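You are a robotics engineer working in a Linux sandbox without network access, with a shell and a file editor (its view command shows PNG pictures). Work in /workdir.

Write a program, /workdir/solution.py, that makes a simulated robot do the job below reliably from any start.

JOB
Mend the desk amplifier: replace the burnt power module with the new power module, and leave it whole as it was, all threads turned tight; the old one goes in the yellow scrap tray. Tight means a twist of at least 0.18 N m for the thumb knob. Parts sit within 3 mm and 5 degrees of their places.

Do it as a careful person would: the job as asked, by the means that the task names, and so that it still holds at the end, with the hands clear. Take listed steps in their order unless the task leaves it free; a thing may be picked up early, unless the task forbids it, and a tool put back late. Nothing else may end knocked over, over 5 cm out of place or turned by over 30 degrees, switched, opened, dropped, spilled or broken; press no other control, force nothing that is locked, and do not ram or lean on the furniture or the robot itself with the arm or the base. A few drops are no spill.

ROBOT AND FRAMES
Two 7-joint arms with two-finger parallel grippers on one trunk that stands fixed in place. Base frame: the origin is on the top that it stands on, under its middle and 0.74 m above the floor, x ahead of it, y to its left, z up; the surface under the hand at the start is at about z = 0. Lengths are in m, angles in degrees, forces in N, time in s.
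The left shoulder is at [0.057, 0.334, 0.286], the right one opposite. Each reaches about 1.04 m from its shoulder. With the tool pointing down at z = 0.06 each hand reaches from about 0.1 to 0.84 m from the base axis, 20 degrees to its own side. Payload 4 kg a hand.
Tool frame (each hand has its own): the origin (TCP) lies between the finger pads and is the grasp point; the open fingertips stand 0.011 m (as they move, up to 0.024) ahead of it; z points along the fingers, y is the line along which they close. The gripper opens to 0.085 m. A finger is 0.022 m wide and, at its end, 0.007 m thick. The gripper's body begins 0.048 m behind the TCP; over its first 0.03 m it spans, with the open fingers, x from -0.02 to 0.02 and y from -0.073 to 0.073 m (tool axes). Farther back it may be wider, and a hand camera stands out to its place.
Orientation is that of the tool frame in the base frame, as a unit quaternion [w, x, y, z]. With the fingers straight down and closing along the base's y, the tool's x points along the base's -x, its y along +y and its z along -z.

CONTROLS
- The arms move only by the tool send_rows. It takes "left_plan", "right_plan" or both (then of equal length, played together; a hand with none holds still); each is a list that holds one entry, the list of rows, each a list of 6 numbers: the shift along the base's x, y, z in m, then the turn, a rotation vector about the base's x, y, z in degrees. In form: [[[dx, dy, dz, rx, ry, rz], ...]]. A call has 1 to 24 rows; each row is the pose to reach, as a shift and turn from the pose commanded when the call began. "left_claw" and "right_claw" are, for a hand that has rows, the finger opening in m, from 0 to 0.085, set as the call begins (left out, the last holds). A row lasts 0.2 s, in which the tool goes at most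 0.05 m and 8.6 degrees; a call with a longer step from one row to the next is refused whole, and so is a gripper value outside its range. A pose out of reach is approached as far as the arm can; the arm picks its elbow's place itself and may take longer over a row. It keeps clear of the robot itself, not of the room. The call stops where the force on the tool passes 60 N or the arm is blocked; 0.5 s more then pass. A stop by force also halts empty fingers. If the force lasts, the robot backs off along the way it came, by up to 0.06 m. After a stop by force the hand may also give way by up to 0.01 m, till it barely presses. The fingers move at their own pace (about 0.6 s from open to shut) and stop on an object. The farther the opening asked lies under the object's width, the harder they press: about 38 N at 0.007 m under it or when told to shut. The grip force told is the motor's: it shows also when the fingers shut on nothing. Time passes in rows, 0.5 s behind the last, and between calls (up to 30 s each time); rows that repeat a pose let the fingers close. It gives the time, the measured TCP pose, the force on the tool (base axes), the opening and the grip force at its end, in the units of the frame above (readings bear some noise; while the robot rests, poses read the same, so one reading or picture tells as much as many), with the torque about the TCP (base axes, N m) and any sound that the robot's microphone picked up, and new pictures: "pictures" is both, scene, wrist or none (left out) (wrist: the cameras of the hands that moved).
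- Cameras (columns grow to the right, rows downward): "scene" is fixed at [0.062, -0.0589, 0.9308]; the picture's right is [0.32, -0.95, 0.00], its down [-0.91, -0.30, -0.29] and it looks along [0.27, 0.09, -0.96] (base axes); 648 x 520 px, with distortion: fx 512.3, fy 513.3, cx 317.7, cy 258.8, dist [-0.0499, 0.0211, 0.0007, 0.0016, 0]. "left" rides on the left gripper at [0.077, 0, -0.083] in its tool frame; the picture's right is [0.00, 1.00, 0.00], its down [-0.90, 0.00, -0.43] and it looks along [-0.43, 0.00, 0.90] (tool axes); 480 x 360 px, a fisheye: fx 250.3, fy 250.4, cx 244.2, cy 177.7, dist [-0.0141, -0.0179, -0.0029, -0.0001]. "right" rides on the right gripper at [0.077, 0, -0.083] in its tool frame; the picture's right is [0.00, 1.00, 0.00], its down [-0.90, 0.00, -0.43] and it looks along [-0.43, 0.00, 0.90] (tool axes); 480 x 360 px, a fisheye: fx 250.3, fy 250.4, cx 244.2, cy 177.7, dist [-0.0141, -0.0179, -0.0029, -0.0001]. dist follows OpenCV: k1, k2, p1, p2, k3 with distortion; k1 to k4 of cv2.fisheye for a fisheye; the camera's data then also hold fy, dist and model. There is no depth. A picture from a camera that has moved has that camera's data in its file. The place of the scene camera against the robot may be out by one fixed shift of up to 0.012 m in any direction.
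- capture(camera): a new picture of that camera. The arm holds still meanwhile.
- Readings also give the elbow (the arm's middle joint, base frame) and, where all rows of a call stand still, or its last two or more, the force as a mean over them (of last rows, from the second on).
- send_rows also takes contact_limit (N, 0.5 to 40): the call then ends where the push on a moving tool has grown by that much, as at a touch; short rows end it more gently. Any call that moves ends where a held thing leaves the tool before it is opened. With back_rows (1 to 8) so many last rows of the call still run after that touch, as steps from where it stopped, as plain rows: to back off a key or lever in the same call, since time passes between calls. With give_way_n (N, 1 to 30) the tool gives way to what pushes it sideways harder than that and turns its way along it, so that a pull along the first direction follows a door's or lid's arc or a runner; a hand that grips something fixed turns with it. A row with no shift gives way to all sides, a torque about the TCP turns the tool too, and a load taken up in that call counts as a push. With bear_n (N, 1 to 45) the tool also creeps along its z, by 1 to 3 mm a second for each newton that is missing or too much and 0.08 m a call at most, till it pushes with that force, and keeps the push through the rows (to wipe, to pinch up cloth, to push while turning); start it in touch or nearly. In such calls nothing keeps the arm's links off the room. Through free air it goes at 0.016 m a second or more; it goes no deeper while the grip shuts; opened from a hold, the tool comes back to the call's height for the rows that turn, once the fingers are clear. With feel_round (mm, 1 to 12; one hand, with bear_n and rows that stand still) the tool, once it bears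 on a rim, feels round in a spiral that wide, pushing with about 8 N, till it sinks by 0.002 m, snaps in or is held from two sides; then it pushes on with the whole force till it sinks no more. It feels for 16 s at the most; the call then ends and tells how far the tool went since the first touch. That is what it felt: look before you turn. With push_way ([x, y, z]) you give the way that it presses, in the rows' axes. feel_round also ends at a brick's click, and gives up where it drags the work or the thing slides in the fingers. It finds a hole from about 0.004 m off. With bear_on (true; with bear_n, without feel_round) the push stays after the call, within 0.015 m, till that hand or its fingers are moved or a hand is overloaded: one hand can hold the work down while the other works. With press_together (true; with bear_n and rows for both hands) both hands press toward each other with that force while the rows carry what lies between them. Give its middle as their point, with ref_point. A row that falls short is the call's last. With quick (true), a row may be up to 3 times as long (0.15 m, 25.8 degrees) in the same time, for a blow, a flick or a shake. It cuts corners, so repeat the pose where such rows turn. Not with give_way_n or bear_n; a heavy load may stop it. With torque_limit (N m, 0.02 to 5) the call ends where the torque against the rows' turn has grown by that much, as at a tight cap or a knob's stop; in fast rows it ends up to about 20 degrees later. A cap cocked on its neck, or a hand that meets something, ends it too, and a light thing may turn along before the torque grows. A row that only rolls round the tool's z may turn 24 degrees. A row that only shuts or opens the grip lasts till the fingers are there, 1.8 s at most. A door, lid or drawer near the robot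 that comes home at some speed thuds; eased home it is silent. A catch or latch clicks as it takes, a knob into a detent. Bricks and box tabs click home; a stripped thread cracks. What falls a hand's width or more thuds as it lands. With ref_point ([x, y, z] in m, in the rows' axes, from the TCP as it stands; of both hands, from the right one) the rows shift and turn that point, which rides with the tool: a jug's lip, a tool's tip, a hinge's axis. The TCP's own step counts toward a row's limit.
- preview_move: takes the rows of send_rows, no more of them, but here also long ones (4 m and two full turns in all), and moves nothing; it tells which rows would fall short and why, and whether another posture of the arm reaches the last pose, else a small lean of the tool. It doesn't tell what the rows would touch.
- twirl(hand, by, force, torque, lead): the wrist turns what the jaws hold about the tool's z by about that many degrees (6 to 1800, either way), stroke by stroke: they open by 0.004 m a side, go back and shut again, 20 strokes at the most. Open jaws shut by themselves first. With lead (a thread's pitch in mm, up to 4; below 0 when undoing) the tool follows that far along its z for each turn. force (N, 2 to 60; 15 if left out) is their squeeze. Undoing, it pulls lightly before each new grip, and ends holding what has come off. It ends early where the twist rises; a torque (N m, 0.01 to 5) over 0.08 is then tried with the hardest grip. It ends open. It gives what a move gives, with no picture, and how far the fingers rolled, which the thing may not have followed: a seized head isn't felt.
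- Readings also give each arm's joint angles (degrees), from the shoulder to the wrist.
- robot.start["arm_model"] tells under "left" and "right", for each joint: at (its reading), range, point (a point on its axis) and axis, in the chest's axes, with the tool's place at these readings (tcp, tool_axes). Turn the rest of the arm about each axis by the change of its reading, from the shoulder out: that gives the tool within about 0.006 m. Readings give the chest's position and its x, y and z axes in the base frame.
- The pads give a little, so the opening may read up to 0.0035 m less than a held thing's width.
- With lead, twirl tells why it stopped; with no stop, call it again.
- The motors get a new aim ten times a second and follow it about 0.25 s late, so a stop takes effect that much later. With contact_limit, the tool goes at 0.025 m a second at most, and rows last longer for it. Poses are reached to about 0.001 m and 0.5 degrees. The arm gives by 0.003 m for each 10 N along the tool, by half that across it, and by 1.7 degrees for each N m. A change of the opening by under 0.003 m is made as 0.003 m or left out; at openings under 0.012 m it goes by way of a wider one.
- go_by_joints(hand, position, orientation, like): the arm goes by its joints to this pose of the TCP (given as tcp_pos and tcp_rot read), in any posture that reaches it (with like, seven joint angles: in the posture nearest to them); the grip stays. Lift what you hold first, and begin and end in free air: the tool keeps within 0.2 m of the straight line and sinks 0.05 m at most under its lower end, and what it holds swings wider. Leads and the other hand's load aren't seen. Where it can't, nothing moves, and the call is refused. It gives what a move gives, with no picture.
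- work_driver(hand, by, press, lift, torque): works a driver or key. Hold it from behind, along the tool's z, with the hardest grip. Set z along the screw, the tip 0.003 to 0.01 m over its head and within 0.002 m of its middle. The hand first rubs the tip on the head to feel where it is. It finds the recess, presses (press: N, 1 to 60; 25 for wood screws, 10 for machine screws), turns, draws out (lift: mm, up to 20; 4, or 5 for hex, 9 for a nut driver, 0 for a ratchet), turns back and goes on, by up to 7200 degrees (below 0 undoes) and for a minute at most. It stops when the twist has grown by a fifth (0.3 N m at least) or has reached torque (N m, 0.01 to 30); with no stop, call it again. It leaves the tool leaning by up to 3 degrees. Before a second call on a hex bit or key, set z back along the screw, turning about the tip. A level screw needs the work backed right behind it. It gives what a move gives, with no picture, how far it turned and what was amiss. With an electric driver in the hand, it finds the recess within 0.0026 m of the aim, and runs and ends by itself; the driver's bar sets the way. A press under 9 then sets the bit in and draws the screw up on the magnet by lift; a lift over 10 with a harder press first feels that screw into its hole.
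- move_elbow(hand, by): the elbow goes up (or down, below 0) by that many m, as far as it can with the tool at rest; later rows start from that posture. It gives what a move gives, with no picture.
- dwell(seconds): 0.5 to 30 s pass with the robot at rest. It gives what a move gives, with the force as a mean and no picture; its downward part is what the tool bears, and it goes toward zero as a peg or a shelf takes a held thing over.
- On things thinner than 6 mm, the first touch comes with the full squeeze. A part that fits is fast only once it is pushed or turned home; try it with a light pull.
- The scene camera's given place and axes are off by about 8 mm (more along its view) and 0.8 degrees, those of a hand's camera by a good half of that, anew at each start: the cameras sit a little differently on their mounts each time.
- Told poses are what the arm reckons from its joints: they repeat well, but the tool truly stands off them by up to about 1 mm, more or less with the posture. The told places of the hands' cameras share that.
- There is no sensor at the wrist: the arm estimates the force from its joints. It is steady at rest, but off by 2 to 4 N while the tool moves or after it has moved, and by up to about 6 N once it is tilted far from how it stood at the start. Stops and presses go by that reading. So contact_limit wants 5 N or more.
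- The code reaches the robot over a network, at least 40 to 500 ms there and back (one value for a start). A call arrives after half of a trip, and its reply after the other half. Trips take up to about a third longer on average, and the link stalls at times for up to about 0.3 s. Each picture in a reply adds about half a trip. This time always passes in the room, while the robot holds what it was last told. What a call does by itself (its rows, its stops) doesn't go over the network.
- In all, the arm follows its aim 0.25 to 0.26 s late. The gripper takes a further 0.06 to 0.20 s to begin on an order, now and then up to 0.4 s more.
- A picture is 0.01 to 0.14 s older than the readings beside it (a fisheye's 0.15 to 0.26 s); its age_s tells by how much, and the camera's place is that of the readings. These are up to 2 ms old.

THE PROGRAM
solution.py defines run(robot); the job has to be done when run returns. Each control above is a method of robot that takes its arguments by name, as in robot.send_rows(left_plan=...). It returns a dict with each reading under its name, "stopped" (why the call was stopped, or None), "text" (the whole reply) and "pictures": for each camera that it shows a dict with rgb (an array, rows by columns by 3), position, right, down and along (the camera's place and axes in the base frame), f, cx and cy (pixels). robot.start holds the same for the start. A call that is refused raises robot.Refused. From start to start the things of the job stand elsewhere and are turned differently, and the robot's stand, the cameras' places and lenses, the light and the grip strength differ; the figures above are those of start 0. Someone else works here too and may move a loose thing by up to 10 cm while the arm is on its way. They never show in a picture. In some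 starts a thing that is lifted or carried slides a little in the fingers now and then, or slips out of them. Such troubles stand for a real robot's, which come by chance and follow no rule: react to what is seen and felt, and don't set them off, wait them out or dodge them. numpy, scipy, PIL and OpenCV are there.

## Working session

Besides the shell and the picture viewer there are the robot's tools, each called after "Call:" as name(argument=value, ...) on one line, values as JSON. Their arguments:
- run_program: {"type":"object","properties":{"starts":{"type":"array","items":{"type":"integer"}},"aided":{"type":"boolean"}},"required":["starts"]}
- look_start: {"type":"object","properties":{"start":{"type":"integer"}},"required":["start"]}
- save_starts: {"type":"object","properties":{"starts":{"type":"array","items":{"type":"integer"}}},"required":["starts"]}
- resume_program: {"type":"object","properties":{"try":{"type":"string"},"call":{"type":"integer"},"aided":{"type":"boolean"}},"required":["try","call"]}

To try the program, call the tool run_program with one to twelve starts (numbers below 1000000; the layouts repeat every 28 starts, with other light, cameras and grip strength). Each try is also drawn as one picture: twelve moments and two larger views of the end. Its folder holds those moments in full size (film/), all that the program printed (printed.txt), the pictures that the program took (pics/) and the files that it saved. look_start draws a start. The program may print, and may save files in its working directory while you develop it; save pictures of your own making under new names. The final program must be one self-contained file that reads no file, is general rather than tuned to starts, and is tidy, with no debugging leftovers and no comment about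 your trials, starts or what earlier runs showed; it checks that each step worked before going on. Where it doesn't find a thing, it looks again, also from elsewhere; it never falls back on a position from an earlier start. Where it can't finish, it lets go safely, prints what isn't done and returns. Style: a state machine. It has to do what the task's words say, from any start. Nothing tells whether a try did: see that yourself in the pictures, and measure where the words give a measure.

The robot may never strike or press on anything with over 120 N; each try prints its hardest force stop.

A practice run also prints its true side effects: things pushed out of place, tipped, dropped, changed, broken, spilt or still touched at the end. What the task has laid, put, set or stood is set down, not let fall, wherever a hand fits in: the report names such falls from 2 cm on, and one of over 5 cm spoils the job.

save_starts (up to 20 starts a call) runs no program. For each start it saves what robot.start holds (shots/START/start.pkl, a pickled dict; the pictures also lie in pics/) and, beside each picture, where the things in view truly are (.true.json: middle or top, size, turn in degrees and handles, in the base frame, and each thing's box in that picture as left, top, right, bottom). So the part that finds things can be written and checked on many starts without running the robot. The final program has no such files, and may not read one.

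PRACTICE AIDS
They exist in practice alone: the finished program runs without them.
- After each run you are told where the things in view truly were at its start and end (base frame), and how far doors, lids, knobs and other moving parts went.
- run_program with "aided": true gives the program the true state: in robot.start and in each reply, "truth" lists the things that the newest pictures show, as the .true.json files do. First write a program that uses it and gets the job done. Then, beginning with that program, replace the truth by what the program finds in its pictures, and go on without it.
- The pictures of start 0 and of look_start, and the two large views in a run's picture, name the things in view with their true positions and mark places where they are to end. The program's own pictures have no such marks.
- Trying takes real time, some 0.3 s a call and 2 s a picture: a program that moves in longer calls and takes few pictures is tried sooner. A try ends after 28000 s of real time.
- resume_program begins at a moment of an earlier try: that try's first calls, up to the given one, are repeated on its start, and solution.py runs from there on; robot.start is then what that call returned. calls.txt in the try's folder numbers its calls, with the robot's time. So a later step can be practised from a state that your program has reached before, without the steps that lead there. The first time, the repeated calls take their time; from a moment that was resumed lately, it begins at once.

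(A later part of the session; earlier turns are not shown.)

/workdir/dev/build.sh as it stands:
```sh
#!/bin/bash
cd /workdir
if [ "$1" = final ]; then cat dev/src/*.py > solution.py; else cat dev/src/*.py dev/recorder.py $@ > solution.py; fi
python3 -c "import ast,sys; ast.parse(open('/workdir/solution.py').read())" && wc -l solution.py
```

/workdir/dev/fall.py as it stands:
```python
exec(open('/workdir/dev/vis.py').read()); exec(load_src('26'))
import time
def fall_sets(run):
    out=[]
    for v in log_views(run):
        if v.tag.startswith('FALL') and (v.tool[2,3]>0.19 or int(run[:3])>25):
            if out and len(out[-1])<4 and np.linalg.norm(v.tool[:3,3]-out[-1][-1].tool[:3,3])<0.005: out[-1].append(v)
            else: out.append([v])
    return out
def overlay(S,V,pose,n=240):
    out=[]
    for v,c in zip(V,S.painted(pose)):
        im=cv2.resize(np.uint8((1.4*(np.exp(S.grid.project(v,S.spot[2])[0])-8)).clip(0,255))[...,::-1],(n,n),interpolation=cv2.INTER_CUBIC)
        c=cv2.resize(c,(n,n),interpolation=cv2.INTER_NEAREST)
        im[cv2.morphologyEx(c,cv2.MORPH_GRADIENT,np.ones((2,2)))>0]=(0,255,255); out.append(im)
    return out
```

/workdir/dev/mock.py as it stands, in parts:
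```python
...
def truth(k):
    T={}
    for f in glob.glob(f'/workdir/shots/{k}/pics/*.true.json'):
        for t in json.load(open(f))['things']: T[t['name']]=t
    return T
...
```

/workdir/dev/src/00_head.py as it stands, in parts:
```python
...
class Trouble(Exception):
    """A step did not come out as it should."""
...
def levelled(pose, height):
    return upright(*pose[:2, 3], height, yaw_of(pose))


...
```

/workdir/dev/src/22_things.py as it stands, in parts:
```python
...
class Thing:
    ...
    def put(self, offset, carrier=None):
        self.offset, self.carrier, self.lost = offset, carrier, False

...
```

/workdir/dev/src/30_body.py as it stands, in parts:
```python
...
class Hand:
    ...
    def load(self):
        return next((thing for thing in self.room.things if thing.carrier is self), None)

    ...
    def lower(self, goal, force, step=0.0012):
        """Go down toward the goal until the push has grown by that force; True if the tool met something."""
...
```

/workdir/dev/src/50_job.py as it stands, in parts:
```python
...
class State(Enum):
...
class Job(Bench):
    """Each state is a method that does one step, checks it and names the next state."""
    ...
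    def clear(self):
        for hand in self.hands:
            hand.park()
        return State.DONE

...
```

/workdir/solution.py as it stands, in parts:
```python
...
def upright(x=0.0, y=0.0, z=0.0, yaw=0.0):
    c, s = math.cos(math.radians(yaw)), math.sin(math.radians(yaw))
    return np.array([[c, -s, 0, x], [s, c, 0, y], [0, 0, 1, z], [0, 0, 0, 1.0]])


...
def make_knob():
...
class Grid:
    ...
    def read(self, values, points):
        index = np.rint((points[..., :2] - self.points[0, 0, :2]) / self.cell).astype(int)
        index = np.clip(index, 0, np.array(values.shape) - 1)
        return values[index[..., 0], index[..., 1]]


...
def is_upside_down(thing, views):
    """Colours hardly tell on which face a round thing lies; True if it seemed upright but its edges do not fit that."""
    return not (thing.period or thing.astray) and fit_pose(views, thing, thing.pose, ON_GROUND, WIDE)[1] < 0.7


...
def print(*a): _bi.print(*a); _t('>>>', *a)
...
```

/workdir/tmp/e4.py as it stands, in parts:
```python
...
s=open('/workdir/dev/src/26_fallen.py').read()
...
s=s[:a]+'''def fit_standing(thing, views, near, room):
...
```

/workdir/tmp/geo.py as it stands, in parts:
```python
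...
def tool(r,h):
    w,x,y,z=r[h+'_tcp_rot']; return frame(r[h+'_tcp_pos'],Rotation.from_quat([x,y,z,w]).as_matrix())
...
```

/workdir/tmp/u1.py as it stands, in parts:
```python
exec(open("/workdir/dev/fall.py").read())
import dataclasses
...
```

```bash
cd /workdir; cat tmp/s1.py; echo ----; cat tmp/x1.py; echo ---; cat tmp/a.py; grep -n "" runs/042_start12/calls.txt | sed -n 258,268p; grep -n "" runs/042_start2/calls.txt | sed -n 117,123p;  grep -n "" runs/042_start21/calls.txt | sed -n 464,470p
```

```text
exec(open('/workdir/dev/mock.py').read().split("if __name__")[0])
rec=open('/workdir/dev/recorder.py').read(); import pickle as _pickle
exec(rec[rec.index('def _restore'):rec.index('def _wrap')])
class REC: pass
rng=np.random.default_rng(int(sys.argv[1]))
for k in map(int,sys.argv[2:]):
    r=Fake(k%28); 
    class J(Job):
        def pick(s,t,h,g,st):
            s.note='%s lean %.0f w%.0f gap %.3f'%(h.name[0],lean_of(t.pose@g.pose),g.width*1e3,st.gap); t.put(inverse(g.pose),h); return h
        def set_down(s,h,p,c=None):
            t=h.load; s.note+=' -> lean %.0f tilt %.0f'%(lean_of(p@inverse(t.offset)),tilt_of(p))
            t.put(p if tilt_of(p)>50 else levelled(p,0))
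    Hand.travel=lambda *a: None
    j=r.job=_restore(J(r),'022_start%d'%k,'NEW_IN')
    for t,tilts in ((j.new,[(0,104),(0,-104),(112,0),(0,180)]),(j.knob,[(0,90),(0,180)])):
        home=t.offset
        for tilt in tilts:
            for _ in range(1000):
                x,y=rng.uniform(0.1,0.35),rng.uniform(-0.33,0.33)
                if GROUND.read(j.room.open_ground,np.array([x,y,0]))>0.03 and all(o.box.distance((x,y,0.003),o.pose)>0.03 for o in j.room.standing([t])): break
            p=upright(x,y,0,rng.uniform(0,360))@twist([0,0,0,*tilt,0]); t.put(raised(p,-t.bottom(p))); out=[]; t0=time.time()
            while t.astray and len(out)<5:
                try: j.shift(t, j.free_spots(t))
                except Moved: out.append(j.note); t.lost=False
                except Trouble as e: out.append(str(e)); break
            print(k,t.name,tilt,'(%.2f %.2f)'%(x,y),'%.0fs'%(time.time()-t0),' | '.join(out),flush=True)
        t.put(home)
----
def _tip(j, thing, tilt):
    """lay the thing down tipped"""
    rests = thing.rests; thing.rests = (tilt,)
    try: j.shift(thing, j.free_spots(thing))
    except Trouble as e: print('tipped:', e)
    thing.rests = rests
def _run(robot):
    c = robot.start['clock']
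    if abs(c - 550.7) < 2:
        j = _restore(Job(robot), '022_start33', 'OLD_OUT')
        j.new.put(upright(0.142, -0.125)); j.old.put(levelled(j.old.pose, 0))
        if _rescue(j, j.old):
            _PLAN[:] = [('OLD_OUT', 'travel', 1.0), ('OLD_OUT', 'down', 0.03)]
            _until(j, 'OLD_OUT', 'NEW_IN')
    else:
        j = _restore(Job(robot), '022_start29', 'LID_OFF')
        _tip(j, j.knob, 90); j.search(j.knob); _tip(j, j.knob, 180)
        _rescue(j, j.knob)
---
exec(open('/workdir/dev/mock.py').read().split("if __name__")[0])
rec=open('/workdir/dev/recorder.py').read(); import pickle as _pickle
exec(rec[rec.index('def _restore'):rec.index('def _wrap')])
class REC: pass
L=pickle.load(open('runs/035_start33/log.pkl','rb'))
r=Fake(5); r.start=L[0]['rep']; j=r.job=_restore(Job(r),'022_start33','OLD_OUT')
e=[e for e in L if e.get('job')][-1]; named={x.name:x for x in [*j.room.things,*j.hands]}
for n,(off,car,lost) in e['job']['things'].items(): named[n].put(off,named.get(car))
j.link.reply=[e['rep'] for e in L if 'left_tcp_pos' in e['rep']][-1]
h=j.hands[0]; t=h.load; print(h.posture,h.other.posture, h.pose)
pose,st=j.best_rest(h,t,t.offset,j.free_spots(t),t.ways_to_rest(t.offset)); print(pose,st,lean_of(pose@inverse(t.offset)))
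print(h.gaps(np.linspace(h.posture,st.posture,15),h.other.posture))
print(h.plan(st.posture))
258:258 1056.5 s send_rows
259:259 1059.3 s send_rows
260:260 1061.8 s send_rows
261:261 1062.1 s capture
262:262 1074.7 s go_by_joints
263:263 1076.5 s send_rows
264:264 1081.6 s go_by_joints
265:265 1082.0 s capture
266:266 1087.7 s go_by_joints
267:267 1088.0 s capture
268:268 1093.7 s go_by_joints
117:117 452.1 s send_rows
118:118 452.2 s capture
119:119 454.7 s go_by_joints
120:120 456.4 s send_rows
121:121 458.9 s go_by_joints
122:122 461.6 s go_by_joints
123:123 464.9 s go_by_joints
464:464 1915.8 s send_rows
465:465 1917.4 s send_rows
466:466 1920.3 s send_rows
467:467 1922.3 s send_rows
468:468 1924.0 s send_rows
469:469 1930.5 s go_by_joints
470:470 1930.9 s capture
```

```bash
cd /workdir; cat > tmp/rs.py <<'EOF'

_CASES = {1076.5: ('042_start12', 263, 'NEW_IN'), 456.4: ('042_start2', 120, 'NEW_IN'), 1924.0: ('042_start21', 468, 'KNOB_ON')}
def _run(robot):
    run, call, state = _CASES[min(_CASES, key=lambda c: abs(c - robot.start['clock']))]
    L = _pickle.load(open('/workdir/runs/%s/log.pkl' % run, 'rb'))[:call + 1]
    job = Job(robot); REC.job = job; REC.tag = state
    st = [e['job'] for e in L if e.get('job')][-1]
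    named = {x.name: x for x in [*job.room.things, *job.hands]}
    for n, (off, car, lost) in st['things'].items(): named[n].put(off, named.get(car)); named[n].lost = lost
    for n, v in st['hands'].items(): h = named[n]; h.lens, h.calibrated, h.held_width, h.gripped, _ = v
    vars(job).update(st['extra']); job.overviews = [None]
    job.room.open_ground = [s[2] for e in L for s in e.get('states', []) if s[2] is not None][-1]
    del L
    thing = job.knob if state == 'KNOB_ON' else job.new
    thing.put(levelled(thing.pose, 0.0)); thing.lost = True
    recover, first = job.recover, [True]
    method = getattr(job, state.lower())
    def start():
        if first: first.clear(); raise Trouble('resumed')
        return method()
    setattr(job, state.lower(), start)
    job.run(State[state])
EOF
dev/build.sh tmp/rs.py
```

```text
2146 solution.py
```

Call:
resume_program(try="042_start12", call=263, aided=true)

```text
start 12: the program ran to its end; ended at 2160 s after 256 calls; force stops 0; side effects: none; picture: runs/043_start12/film.png
truly, at the start (base frame, m): amplifier case middle [0.178, -0.03, 0.04], turned -131.0 degrees; amplifier lid middle [0.178, -0.031, 0.055], turned -131.0 degrees; new power module middle [0.099, -0.184, 0.018], turned -55.0 degrees; thumb knob middle [0.178, -0.031, 0.075], turned -131.0 degrees; scrap tray top [0.25, 0.195, 0.004], turned -90.0 degrees; leaflet middle [0.442, -0.134, 0.133], turned -103.0 degrees; yellow scrap tray middle [0.25, 0.195, 0.012], turned -90.0 degrees; lid middle [0.42, 0.47, 0.23], turned -70.0 degrees; water bottle middle [0.42, 0.47, 0.127], turned -70.0 degrees
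truly, at the end (base frame, m): amplifier case middle [0.177, -0.031, 0.04], turned -131.0 degrees; amplifier lid middle [0.178, -0.031, 0.055], turned -131.0 degrees; thumb knob middle [0.178, -0.031, 0.075], turned 112.0 degrees; burnt power module middle [0.249, 0.196, 0.022], turned 134.0 degrees; scrap tray top [0.25, 0.195, 0.004], turned -90.0 degrees
truly, parts that move: kitchen scale tare button slides from 0 (shut) to 2 (open) mm: -0 at the start, -0 to -0 on the way, -0 at the end
While trying to plug the new module in: resumed.
While trying to plug the new module in: the new module was let go before it stood upright.
While trying to plug the new module in: the new module was let go before it stood upright.
While trying to plug the new module in: the new module was let go before it stood upright.
While trying to plug the new module in: the new module was let go before it stood upright.
While trying to set the thumb knob on its stud: the thumb knob was shifted to where it can be gripped.
The amplifier is mended.
```

```bash
cd /workdir; cut -c1-190 runs/043_start12/trace.txt | grep -v "fallen\|track\| load " | head -70; tail -1 runs/043_start12/trace.txt
```

```text
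>>> While trying to plug the new module in: resumed.
[0 1076s]   search new module
[16 1150s]   pick new module right (0.1673 -0.0663 0.0466) y-130.2 t17.8 err(-5.6 0.9 42.6) 179 tilt 155 grip (-0.0150 0.0000 -0.0172) y-90.0 t0.0 lean 18 w5 gap 0.007
[30 1218s]   set_down new module (0.2960 0.0600 0.0350) y30.1 t0.0 tilt 180 lean 0
>>> While trying to plug the new module in: the new module was let go before it stood upright.
[35 1232s]   search new module
[51 1303s]   pick new module right (0.2965 0.0593 0.0350) y29.2 t0.0 err(0.5 0.0 35.0) 179 tilt 180 grip (0.0075 -0.0000 -0.0030) y180.0 t30.0 lean 30 w54 gap 0.010
[61 1361s]   set_down new module (0.1005 0.0988 0.0228) y60.0 t77.0 tilt 103 lean 46
>>> While trying to plug the new module in: the new module was let go before it stood upright.
[67 1375s]   search new module
[83 1450s]   pick new module right (0.1005 0.0991 0.0228) y60.6 t77.0 err(17.3 -0.0 28.8) -179 tilt 103 grip (0.0145 -0.0000 0.0061) y180.0 t75.0 lean 2 w54 gap 0.010
[92 1505s]   set_down new module (0.3108 0.0685 0.0228) y30.0 t77.0 tilt 103 lean 2
>>> While trying to plug the new module in: the new module was let go before it stood upright.
[97 1518s]   search new module
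[113 1594s]   pick new module right (0.3108 0.0684 0.0228) y29.4 t77.0 err(17.9 -0.4 28.8) 179 tilt 103 grip (0.0163 -0.0040 0.0391) y180.0 t75.0 lean 28 w26 gap 0.009
[123 1649s]   set_down new module (0.0964 0.0916 0.0088) y60.0 t30.0 tilt 30 lean 45
>>> While trying to plug the new module in: the new module was let go before it stood upright.
[128 1662s]   search new module
[144 1738s] ===== NEW_IN
[144 1738s]   pick new module right (0.0976 0.0935 0.0000) y58.6 t0.0 err(0.2 0.6 0.0) -0 tilt 0 grip (0.0000 -0.0040 0.0460) y180.0 t0.0 lean 0 w26 gap 0.015
   [172 1810s send_rows] snap stopped in row 16 (right hand): the force on the tool changed by as much as was asked; the commanded pose now 
[175 1814s]   confirm new module s1.00 off 0.7 err(0.3 0.1 0.0) 0 tilt 0
[175 1814s] ===== LID_ON
[175 1814s]   pick lid right (0.4044 0.2039 0.0000) y-90.0 t0.0 err(0.1 0.4 0.0) 0 tilt 0 grip (0.0000 0.0000 0.0325) y-90.0 t0.0 lean 0 w52 gap 0.029
[196 1864s] ===== KNOB_ON
[196 1864s]   pick thumb knob left (0.0114 -0.0723 0.0000) y160.9 t0.0 err(-0.8 1.1 0.0) -0 tilt 0 grip (-0.0034 0.0034 0.0250) y-45.0 t15.0 lean 15 w27 gap 0.008
[214 1918s]   set_down thumb knob (0.2960 0.0480 0.0000) y-90.0 t0.0 tilt 0 lean 16
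>>> While trying to set the thumb knob on its stud: the thumb knob was shifted to where it can be gripped.
[221 1933s] ===== KNOB_ON
[221 1933s]   pick thumb knob left (0.2955 0.0480 0.0000) y-90.2 t0.0 err(0.0 -0.5 0.0) -0 tilt 0 grip (0.0000 0.0000 0.0245) y-45.0 t0.0 lean 0 w27 gap 0.015
[242 1967s]   confirm thumb knob s0.80 off 0.8 err(0.2 -0.5 -0.5) 0 tilt 0
[242 1967s] ===== TIGHTEN
   [251 2152s twirl]  the twist at the wrist rose to the torque asked for
[251 2152s]   twirl left (2174.0, True) z 0.0922 [ 45.1  33.5 -36.7 115.8  29.7  39.9  42. ]
[254 2155s] ===== CLEAR
>>> The amplifier is mended.
calls 257 clock 2160.2 real 1329
calls 257 clock 2160.2 real 1329
```

```bash
cd /workdir; cat > tmp/u2.py <<'EOF'
exec(open("/workdir/dev/fall.py").read())
for run in ('042_start21','042_start5'):
  for V in fall_sets(run):
    if V[0].tag[5:]!='thumb knob': continue
    t=V[-1].truth.get('thumb knob')
    if t['tilt'] not in (0,180,179,1) or t['centre'][2]>0.009 or V[0].tool[2,3]>0.16: continue
    k=make_knob(); k.put(upright(*t['centre'][:2])); print(run,V[-1].call,t['tilt'],is_upside_down(k,V), k.outline[0,2])
EOF
python3 tmp/u2.py; awk 'length>120' dev/src/*.py; timeout 400 python3 dev/mock.py 0 7 | tail -5; dev/build.sh final; cp solution.py tmp/final_044.py; rm -rf tmp/src_044; cp -r dev/src tmp/src_044
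```

```text
042_start21 74 0 False 0.014
042_start21 484 180 True 0.014
042_start21 592 180 True 0.014
042_start21 705 180 True 0.014
042_start21 821 180 True 0.014
042_start21 891 0 False 0.014
042_start5 68 0 False 0.014
042_start5 245 180 True 0.014
042_start5 278 179 True 0.014
042_start5 348 180 True 0.014
042_start5 412 0 False 0.014
The amplifier is mended.
0 sim 729 calls 138 cpu 6.4 [0.038 0.035 0.063 0.01  0.048] tw:l >(0.38 -0.04) lid:l 0.063 >(0.36 -0.17) burnt:r 0.043 >(0.25 0.20) new:l 0.036 lid:l 0.029 thumb:l 0.015 tw:r
The amplifier is mended.
7 sim 748 calls 133 cpu 6.6 [0.036 0.027 0.03  0.01  0.05 ] tw:r >(0.08 0.16) lid:r 0.063 >(0.21 -0.10) burnt:l 0.043 >(0.05 -0.20) new:r 0.036 lid:r 0.026 thumb:r 0.014 tw:r
2020 solution.py
```

Call:
run_program(starts=[71,72,73,74,75,76,77,78,79,80,81,82])

```text
start 71: the program ran to its end; ended at 700 s after 186 calls; force stops 0; side effects: none; picture: runs/044_start71/film.png
truly, at the start (base frame, m): amplifier case middle [0.222, -0.077, 0.04], turned -95.0 degrees; amplifier lid middle [0.222, -0.077, 0.055], turned -95.0 degrees; new power module middle [0.116, 0.108, 0.018], turned -44.0 degrees; thumb knob middle [0.222, -0.077, 0.075], turned -95.0 degrees; scrap tray top [0.25, 0.195, 0.004], turned -90.0 degrees; leaflet middle [0.479, 0.11, 0.133], turned -80.0 degrees; yellow scrap tray middle [0.25, 0.195, 0.012], turned -90.0 degrees; lid middle [0.42, 0.47, 0.23], turned -70.0 degrees; water bottle middle [0.42, 0.47, 0.127], turned -70.0 degrees
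truly, at the end (base frame, m): amplifier case middle [0.223, -0.077, 0.04], turned -95.0 degrees; amplifier lid middle [0.223, -0.077, 0.055], turned -95.0 degrees; thumb knob middle [0.223, -0.077, 0.075], turned -60.0 degrees; burnt power module middle [0.249, 0.195, 0.022], turned -45.0 degrees; scrap tray top [0.25, 0.195, 0.004], turned -90.0 degrees
The amplifier is mended.

start 72: the program ran to its end; ended at 708 s after 187 calls; force stops 0; side effects: none; picture: runs/044_start72/film.png
truly, at the start (base frame, m): amplifier case middle [0.171, -0.026, 0.04], turned -46.0 degrees; amplifier lid middle [0.172, -0.026, 0.055], turned -46.0 degrees; new power module middle [0.255, -0.238, 0.018], turned 133.0 degrees; thumb knob middle [0.172, -0.026, 0.075], turned -46.0 degrees; scrap tray top [0.25, 0.195, 0.004], turned -90.0 degrees; leaflet middle [0.487, 0.007, 0.133], turned -89.0 degrees; lid middle [0.42, 0.47, 0.23], turned -70.0 degrees; yellow scrap tray middle [0.25, 0.195, 0.012], turned -90.0 degrees; water bottle middle [0.42, 0.47, 0.127], turned -70.0 degrees
truly, at the end (base frame, m): amplifier case middle [0.171, -0.026, 0.04], turned -46.0 degrees; amplifier lid middle [0.172, -0.026, 0.055], turned -46.0 degrees; new power module middle [0.2, -0.055, 0.025], turned -46.0 degrees; thumb knob middle [0.172, -0.026, 0.075], turned -53.0 degrees; burnt power module middle [0.249, 0.195, 0.022], turned 0.0 degrees; scrap tray top [0.25, 0.195, 0.004], turned -90.0 degrees
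truly, parts that move: kitchen scale tare button slides from 0 (shut) to 2 (open) mm: -0 at the start, -0 to -0 on the way, -0 at the end
The amplifier is mended.

start 73: the program ran to its end; ended at 771 s after 192 calls; force stops 0; side effects: none; picture: runs/044_start73/film.png
truly, at the start (base frame, m): amplifier case middle [0.22, -0.009, 0.04], turned -60.0 degrees; amplifier lid middle [0.221, -0.009, 0.055], turned -60.0 degrees; new power module middle [0.168, -0.254, 0.018], turned -102.0 degrees; thumb knob middle [0.221, -0.009, 0.075], turned -60.0 degrees; scrap tray top [0.25, 0.195, 0.004], turned -90.0 degrees; lid middle [0.42, 0.47, 0.23], turned -70.0 degrees; leaflet middle [0.467, 0.006, 0.133], turned -100.0 degrees; water bottle middle [0.42, 0.47, 0.127], turned -70.0 degrees; yellow scrap tray middle [0.25, 0.195, 0.012], turned -90.0 degrees; parts bin middle [0.62, 0.5, 0.083], turned -90.0 degrees; mug middle [0.28, 0.48, 0.068], turned -120.0 degrees; yellow mini breadboard middle [0.685, 0.53, 0.028], turned -78.0 degrees
truly, at the end (base frame, m): amplifier case middle [0.221, -0.01, 0.04], turned -60.0 degrees; amplifier lid middle [0.221, -0.01, 0.055], turned -60.0 degrees; thumb knob middle [0.221, -0.01, 0.075], turned -74.0 degrees; burnt power module middle [0.249, 0.195, 0.022], turned -45.0 degrees; scrap tray top [0.25, 0.195, 0.004], turned -90.0 degrees
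The amplifier is mended.

start 74: the program ran to its end; ended at 790 s after 190 calls; force stops 0; side effects: none; picture: runs/044_start74/film.png
truly, at the start (base frame, m): amplifier case middle [0.216, 0.021, 0.04], turned -98.0 degrees; amplifier lid middle [0.216, 0.021, 0.055], turned -98.0 degrees; new power module middle [0.068, -0.145, 0.018], turned 84.0 degrees; thumb knob middle [0.216, 0.021, 0.075], turned -98.0 degrees; scrap tray top [0.25, 0.195, 0.004], turned -90.0 degrees; lid middle [0.42, 0.47, 0.23], turned -70.0 degrees; leaflet middle [0.53, 0.06, 0.133], turned -105.0 degrees; water bottle middle [0.42, 0.47, 0.127], turned -70.0 degrees; mug middle [0.28, 0.48, 0.068], turned -120.0 degrees; parts bin middle [0.62, 0.5, 0.083], turned -90.0 degrees; yellow scrap tray middle [0.25, 0.195, 0.012], turned -90.0 degrees
truly, at the end (base frame, m): amplifier case middle [0.216, 0.021, 0.04], turned -98.0 degrees; amplifier lid middle [0.217, 0.022, 0.055], turned -98.0 degrees; thumb knob middle [0.217, 0.021, 0.075], turned -171.0 degrees; burnt power module middle [0.25, 0.196, 0.022], turned -90.0 degrees; scrap tray top [0.25, 0.195, 0.004], turned -90.0 degrees
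truly, parts that move: kitchen scale tare button slides from 0 (shut) to 2 (open) mm: -0 at the start, -0 to -0 on the way, -0 at the end
The amplifier is mended.

start 75: the program ran to its end; ended at 781 s after 194 calls; force stops 0; side effects: none; picture: runs/044_start75/film.png
truly, at the start (base frame, m): amplifier case middle [0.196, -0.045, 0.04], turned -51.0 degrees; amplifier lid middle [0.196, -0.045, 0.055], turned -51.0 degrees; new power module middle [0.18, -0.282, 0.018], turned 55.0 degrees; thumb knob middle [0.196, -0.045, 0.075], turned -51.0 degrees; scrap tray top [0.25, 0.195, 0.004], turned -90.0 degrees; leaflet middle [0.439, -0.127, 0.133], turned -99.0 degrees; lid middle [0.42, 0.47, 0.23], turned -70.0 degrees; yellow scrap tray middle [0.25, 0.195, 0.012], turned -90.0 degrees
truly, at the end (base frame, m): amplifier case middle [0.195, -0.046, 0.04], turned -52.0 degrees; amplifier lid middle [0.196, -0.045, 0.055], turned -52.0 degrees; new power module middle [0.221, -0.077, 0.025], turned -52.0 degrees; thumb knob middle [0.196, -0.045, 0.075], turned -12.0 degrees; burnt power module middle [0.25, 0.195, 0.022], turned 0.0 degrees; scrap tray top [0.25, 0.195, 0.004], turned -90.0 degrees
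truly, parts that move: kitchen scale tare button slides from 0 (shut) to 2 (open) mm: -0 at the start, -0 to -0 on the way, -0 at the end
While trying to set the thumb knob on its stud: the thumb knob stands elsewhere now.
The amplifier is mended.

start 76: the program ran to its end; ended at 761 s after 212 calls; force stops 0; side effects: none; picture: runs/044_start76/film.png
truly, at the start (base frame, m): amplifier case middle [0.168, -0.03, 0.04], turned 86.0 degrees; amplifier lid middle [0.167, -0.03, 0.055], turned 86.0 degrees; new power module middle [0.041, 0.19, 0.018], turned -111.0 degrees; thumb knob middle [0.167, -0.03, 0.075], turned 86.0 degrees; scrap tray top [0.05, -0.195, 0.004], turned 90.0 degrees
truly, at the end (base frame, m): amplifier case middle [0.167, -0.03, 0.04], turned 84.0 degrees; amplifier lid middle [0.167, -0.03, 0.055], turned 84.0 degrees; thumb knob middle [0.167, -0.03, 0.075], turned 123.0 degrees; burnt power module middle [0.051, -0.195, 0.022], turned -135.0 degrees; scrap tray top [0.05, -0.195, 0.004], turned 90.0 degrees
truly, parts that move: kitchen scale tare button slides from 0 (shut) to 2 (open) mm: -0 at the start, -0 to -0 on the way, -0 at the end
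The amplifier is mended.

start 77: the program ran to its end; ended at 732 s after 200 calls; force stops 0; side effects: none; picture: runs/044_start77/film.png
truly, at the start (base frame, m): amplifier case middle [0.215, -0.047, 0.04], turned 77.0 degrees; amplifier lid middle [0.214, -0.047, 0.055], turned 77.0 degrees; new power module middle [-0.002, 0.095, 0.018], turned 103.0 degrees; thumb knob middle [0.214, -0.047, 0.075], turned 77.0 degrees; scrap tray top [0.05, -0.195, 0.004], turned 90.0 degrees
truly, at the end (base frame, m): amplifier case middle [0.215, -0.045, 0.04], turned 77.0 degrees; amplifier lid middle [0.214, -0.045, 0.055], turned 77.0 degrees; thumb knob middle [0.214, -0.045, 0.075], turned 26.0 degrees; burnt power module middle [0.051, -0.195, 0.022], turned -135.0 degrees; scrap tray top [0.05, -0.195, 0.004], turned 90.0 degrees
While trying to plug the new module in: the new module stands elsewhere now.
While trying to plug the new module in: the new module stands elsewhere now.
The amplifier is mended.

start 78: the program ran to its end; ended at 709 s after 193 calls; force stops 0; side effects: none; picture: runs/044_start78/film.png
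truly, at the start (base frame, m): amplifier case middle [0.22, 0.071, 0.04], turned 60.0 degrees; amplifier lid middle [0.22, 0.072, 0.055], turned 60.0 degrees; new power module middle [0.071, 0.129, 0.018], turned -2.0 degrees; thumb knob middle [0.22, 0.072, 0.075], turned 60.0 degrees; scrap tray top [0.05, -0.195, 0.004], turned 90.0 degrees
truly, at the end (base frame, m): amplifier case middle [0.22, 0.073, 0.04], turned 60.0 degrees; amplifier lid middle [0.22, 0.073, 0.055], turned 60.0 degrees; new power module middle [0.24, 0.108, 0.025], turned 60.0 degrees; thumb knob middle [0.22, 0.073, 0.075], turned 122.0 degrees; burnt power module middle [0.051, -0.196, 0.022], turned 45.0 degrees; scrap tray top [0.05, -0.195, 0.004], turned 90.0 degrees
truly, parts that move: kitchen scale tare button slides from 0 (shut) to 2 (open) mm: -0 at the start, -0 to -0 on the way, -0 at the end
The amplifier is mended.

start 79: the program ran to its end; ended at 778 s after 190 calls; force stops 0; side effects: none; picture: runs/044_start79/film.png
truly, at the start (base frame, m): amplifier case middle [0.247, -0.012, 0.04], turned -121.0 degrees; amplifier lid middle [0.247, -0.012, 0.055], turned -121.0 degrees; new power module middle [0.171, -0.163, 0.018], turned 96.0 degrees; thumb knob middle [0.247, -0.012, 0.075], turned -121.0 degrees; scrap tray top [0.25, 0.195, 0.004], turned -90.0 degrees; lid middle [0.42, 0.47, 0.23], turned -70.0 degrees; leaflet middle [0.501, -0.003, 0.133], turned -90.0 degrees; water bottle middle [0.42, 0.47, 0.127], turned -70.0 degrees; yellow scrap tray middle [0.25, 0.195, 0.012], turned -90.0 degrees; mug middle [0.28, 0.48, 0.068], turned -120.0 degrees; parts bin middle [0.62, 0.5, 0.083], turned -90.0 degrees
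truly, at the end (base frame, m): amplifier case middle [0.246, -0.013, 0.04], turned -121.0 degrees; amplifier lid middle [0.247, -0.013, 0.055], turned -121.0 degrees; thumb knob middle [0.247, -0.013, 0.075], turned 156.0 degrees; burnt power module middle [0.25, 0.196, 0.022], turned 180.0 degrees; scrap tray top [0.25, 0.195, 0.004], turned -90.0 degrees
truly, parts that move: kitchen scale tare button slides from 0 (shut) to 2 (open) mm: -0 at the start, -0 to -0 on the way, -0 at the end
The amplifier is mended.

start 80: the program ran to its end; ended at 725 s after 187 calls; force stops 0; side effects: none; picture: runs/044_start80/film.png
truly, at the start (base frame, m): amplifier case middle [0.245, -0.055, 0.04], turned -102.0 degrees; amplifier lid middle [0.246, -0.055, 0.055], turned -102.0 degrees; new power module middle [0.331, -0.239, 0.018], turned 7.0 degrees; thumb knob middle [0.246, -0.055, 0.075], turned -102.0 degrees; scrap tray top [0.25, 0.195, 0.004], turned -90.0 degrees; leaflet middle [0.523, 0.017, 0.133], turned -84.0 degrees; yellow scrap tray middle [0.25, 0.195, 0.012], turned -90.0 degrees; lid middle [0.42, 0.47, 0.23], turned -70.0 degrees
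truly, at the end (base frame, m): amplifier case middle [0.246, -0.055, 0.04], turned -102.0 degrees; amplifier lid middle [0.246, -0.055, 0.055], turned -102.0 degrees; thumb knob middle [0.246, -0.055, 0.075], turned -83.0 degrees; burnt power module middle [0.249, 0.196, 0.022], turned -45.0 degrees; scrap tray top [0.25, 0.195, 0.004], turned -90.0 degrees
The amplifier is mended.

start 81: the program ran to its end; ended at 731 s after 200 calls; force stops 0; side effects: none; picture: runs/044_start81/film.png
truly, at the start (base frame, m): amplifier case middle [0.193, -0.02, 0.04], turned -68.0 degrees; amplifier lid middle [0.194, -0.02, 0.055], turned -68.0 degrees; new power module middle [0.17, -0.311, 0.018], turned -96.0 degrees; thumb knob middle [0.194, -0.02, 0.075], turned -68.0 degrees; scrap tray top [0.25, 0.195, 0.004], turned -90.0 degrees; leaflet middle [0.471, 0.006, 0.133], turned -75.0 degrees; yellow scrap tray middle [0.25, 0.195, 0.012], turned -90.0 degrees; water bottle middle [0.42, 0.47, 0.127], turned -70.0 degrees
truly, at the end (base frame, m): amplifier case middle [0.193, -0.021, 0.04], turned -69.0 degrees; amplifier lid middle [0.193, -0.02, 0.055], turned -69.0 degrees; new power module middle [0.208, -0.058, 0.025], turned -70.0 degrees; thumb knob middle [0.194, -0.021, 0.075], turned -47.0 degrees; burnt power module middle [0.249, 0.195, 0.022], turned -45.0 degrees; scrap tray top [0.25, 0.195, 0.004], turned -90.0 degrees
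While trying to plug the new module in: the new module was shifted to where it can be gripped.
The amplifier is mended.

start 82: the program ran to its end; ended at 1037 s after 245 calls; force stops 0; side effects: none; picture: runs/044_start82/film.png
truly, at the start (base frame, m): amplifier case middle [0.155, -0.023, 0.04], turned -13.0 degrees; amplifier lid middle [0.155, -0.022, 0.055], turned -13.0 degrees; new power module middle [0.039, -0.164, 0.018], turned 167.0 degrees; thumb knob middle [0.155, -0.022, 0.075], turned -13.0 degrees; scrap tray top [0.25, 0.195, 0.004], turned -90.0 degrees; leaflet middle [0.43, 0.011, 0.133], turned -87.0 degrees; yellow scrap tray middle [0.25, 0.195, 0.012], turned -90.0 degrees; lid middle [0.42, 0.47, 0.23], turned -70.0 degrees
truly, at the end (base frame, m): amplifier case middle [0.155, -0.024, 0.04], turned -14.0 degrees; amplifier lid middle [0.155, -0.024, 0.055], turned -14.0 degrees; thumb knob middle [0.155, -0.023, 0.075], turned -105.0 degrees
While trying to put the burnt module into the scrap tray: the burnt module slipped out of the fingers.
While trying to put the burnt module into the scrap tray: the burnt module was shifted to where it can be gripped.
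The amplifier is mended.
```

View /workdir/runs/044_start82/film.png

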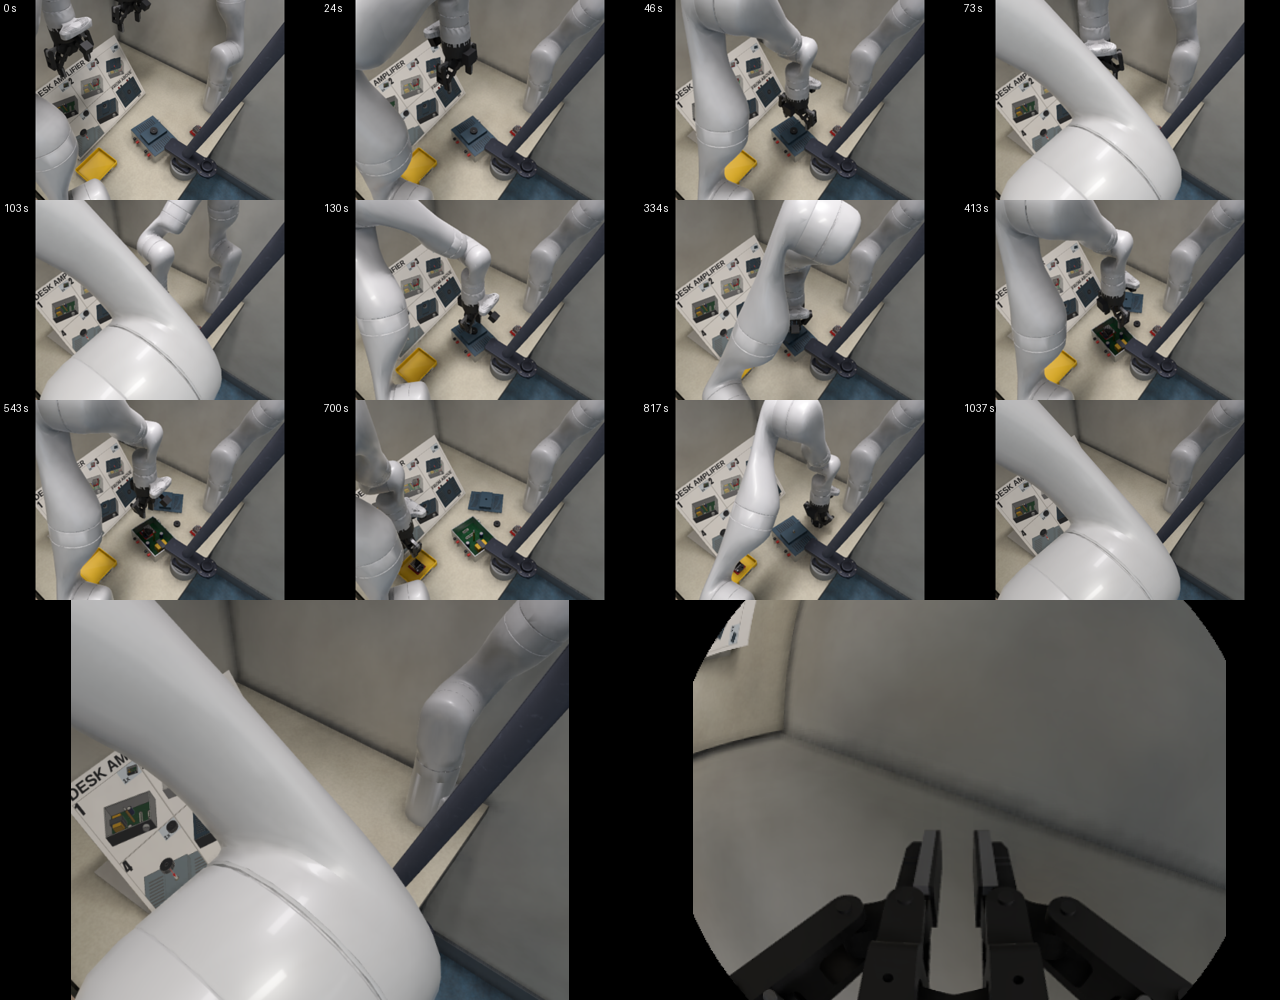

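```bash
cd /workdir; ls runs/044_start82/pics | tail -60 | tr '\n' ' '; ls runs/044_start82/film; tail -32 runs/044_start82/calls.txt
```

```text
165_left.json 165_left.png 167_left.json 167_left.png 170_left.json 170_left.png 172_left.json 172_left.png 174_left.json 174_left.png 176_left.json 176_left.png 180_left.json 180_left.png 182_left.json 182_left.png 188_left.json 188_left.png 191_left.json 191_left.png 193_left.json 193_left.png 200_left.json 200_left.png 203_left.json 203_left.png 205_left.json 205_left.png 211_left.json 211_left.png 215_left.json 215_left.png 217_left.json 217_left.png 224_left.json 224_left.png 228_left.json 228_left.png 230_left.json 230_left.png 237_left.json 237_left.png 240_left.json 240_left.png 246_left.json 246_left.png 250_left.json 250_left.png 252_left.json 252_left.png 259_left.json 259_left.png 262_left.json 262_left.png 268_left.json 268_left.png 272_left.json 272_left.png 283_left.json 283_left.png 00_0s.png
01_24s.png
02_46s.png
03_73s.png
04_103s.png
05_130s.png
06_334s.png
07_413s.png
08_543s.png
09_700s.png
10_817s.png
11_1037s.png
214 809.0 s capture
215 811.2 s send_rows
216 811.7 s capture
217 813.1 s send_rows
218 815.9 s send_rows
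219 817.5 s send_rows
220 820.4 s send_rows
221 823.0 s send_rows
222 823.5 s capture
223 826.3 s go_by_joints
224 827.5 s send_rows
225 828.0 s capture
226 829.4 s send_rows
227 830.6 s send_rows
228 834.6 s send_rows
229 836.0 s send_rows
230 837.8 s send_rows
231 838.2 s capture
232 839.9 s send_rows
233 844.0 s go_by_joints
234 845.2 s send_rows
235 845.6 s capture
236 847.1 s send_rows
237 849.8 s send_rows
238 912.8 s twirl
239 974.9 s twirl
240 1026.8 s twirl
241 1028.2 s send_rows
242 1030.2 s send_rows
243 1030.6 s capture
244 1034.0 s go_by_joints
245 1036.3 s go_by_joints
```

```bash
cd /workdir; cat > tmp/seat.py <<'EOF'
import sys,glob,json,cv2,numpy as np
ims=[]
for d in sorted(glob.glob('/workdir/runs/%s_start*'%sys.argv[1]),key=lambda d:int(d.split('start')[1])):
    fs=sorted(glob.glob(d+'/pics/*.png')); best=None
    for f in fs[::-1]:
        im=cv2.imread(f).astype(int); c=im[40:260,120:360]; b,g,r=c[...,0],c[...,1],c[...,2]
        green=((g>r+12)&(g>b+8)).mean(); blue=((b>r+12)&(b>g+2)).mean()
        if green>0.06 and blue<0.06: best=f; break
    im=cv2.resize(cv2.imread(best)[30:290,110:370],(400,400),interpolation=cv2.INTER_CUBIC)
    cv2.putText(im,d.split('_')[-1]+' '+best.split('/')[-1],(5,20),0,0.6,(0,255,255),2); ims.append(im)
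while len(ims)%4: ims.append(np.zeros_like(ims[0]))
cv2.imwrite('/workdir/tmp/m1.png',np.vstack([np.hstack(ims[i:i+4]) for i in range(0,len(ims),4)]))
EOF
python3 tmp/seat.py 044
```

```text
(no output)
```

View /workdir/tmp/m1.png

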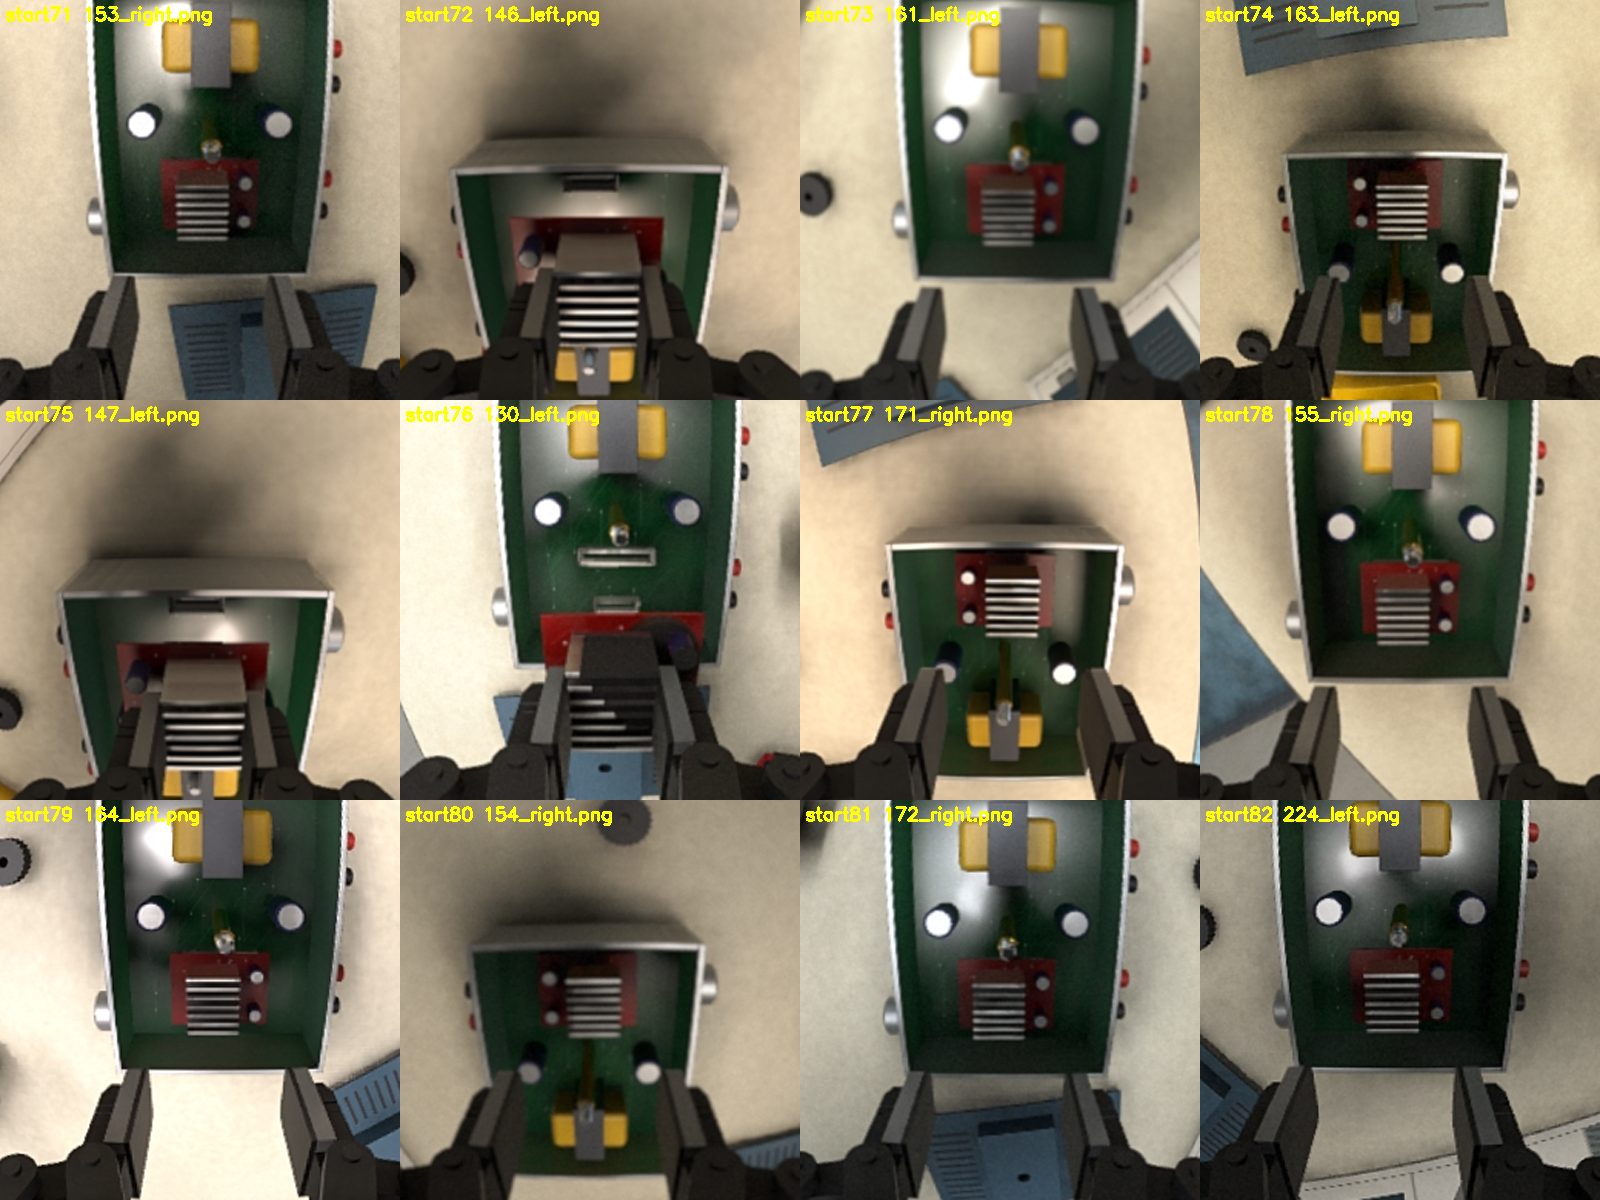

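```bash
cd /workdir; python3 - <<'EOF'
import glob,cv2,numpy as np
fs=sorted(glob.glob('runs/044_start76/pics/*.png'))[-24:]
ims=[]
for f in fs:
    im=cv2.resize(cv2.imread(f)[20:320,90:390],(260,260),interpolation=cv2.INTER_AREA); cv2.putText(im,f.split('/')[-1],(5,20),0,0.6,(0,255,255),2); ims.append(im)
cv2.imwrite('tmp/m1.png',np.vstack([np.hstack(ims[i:i+6]) for i in range(0,24,6)]))
EOF
```

```text
(no output)
```

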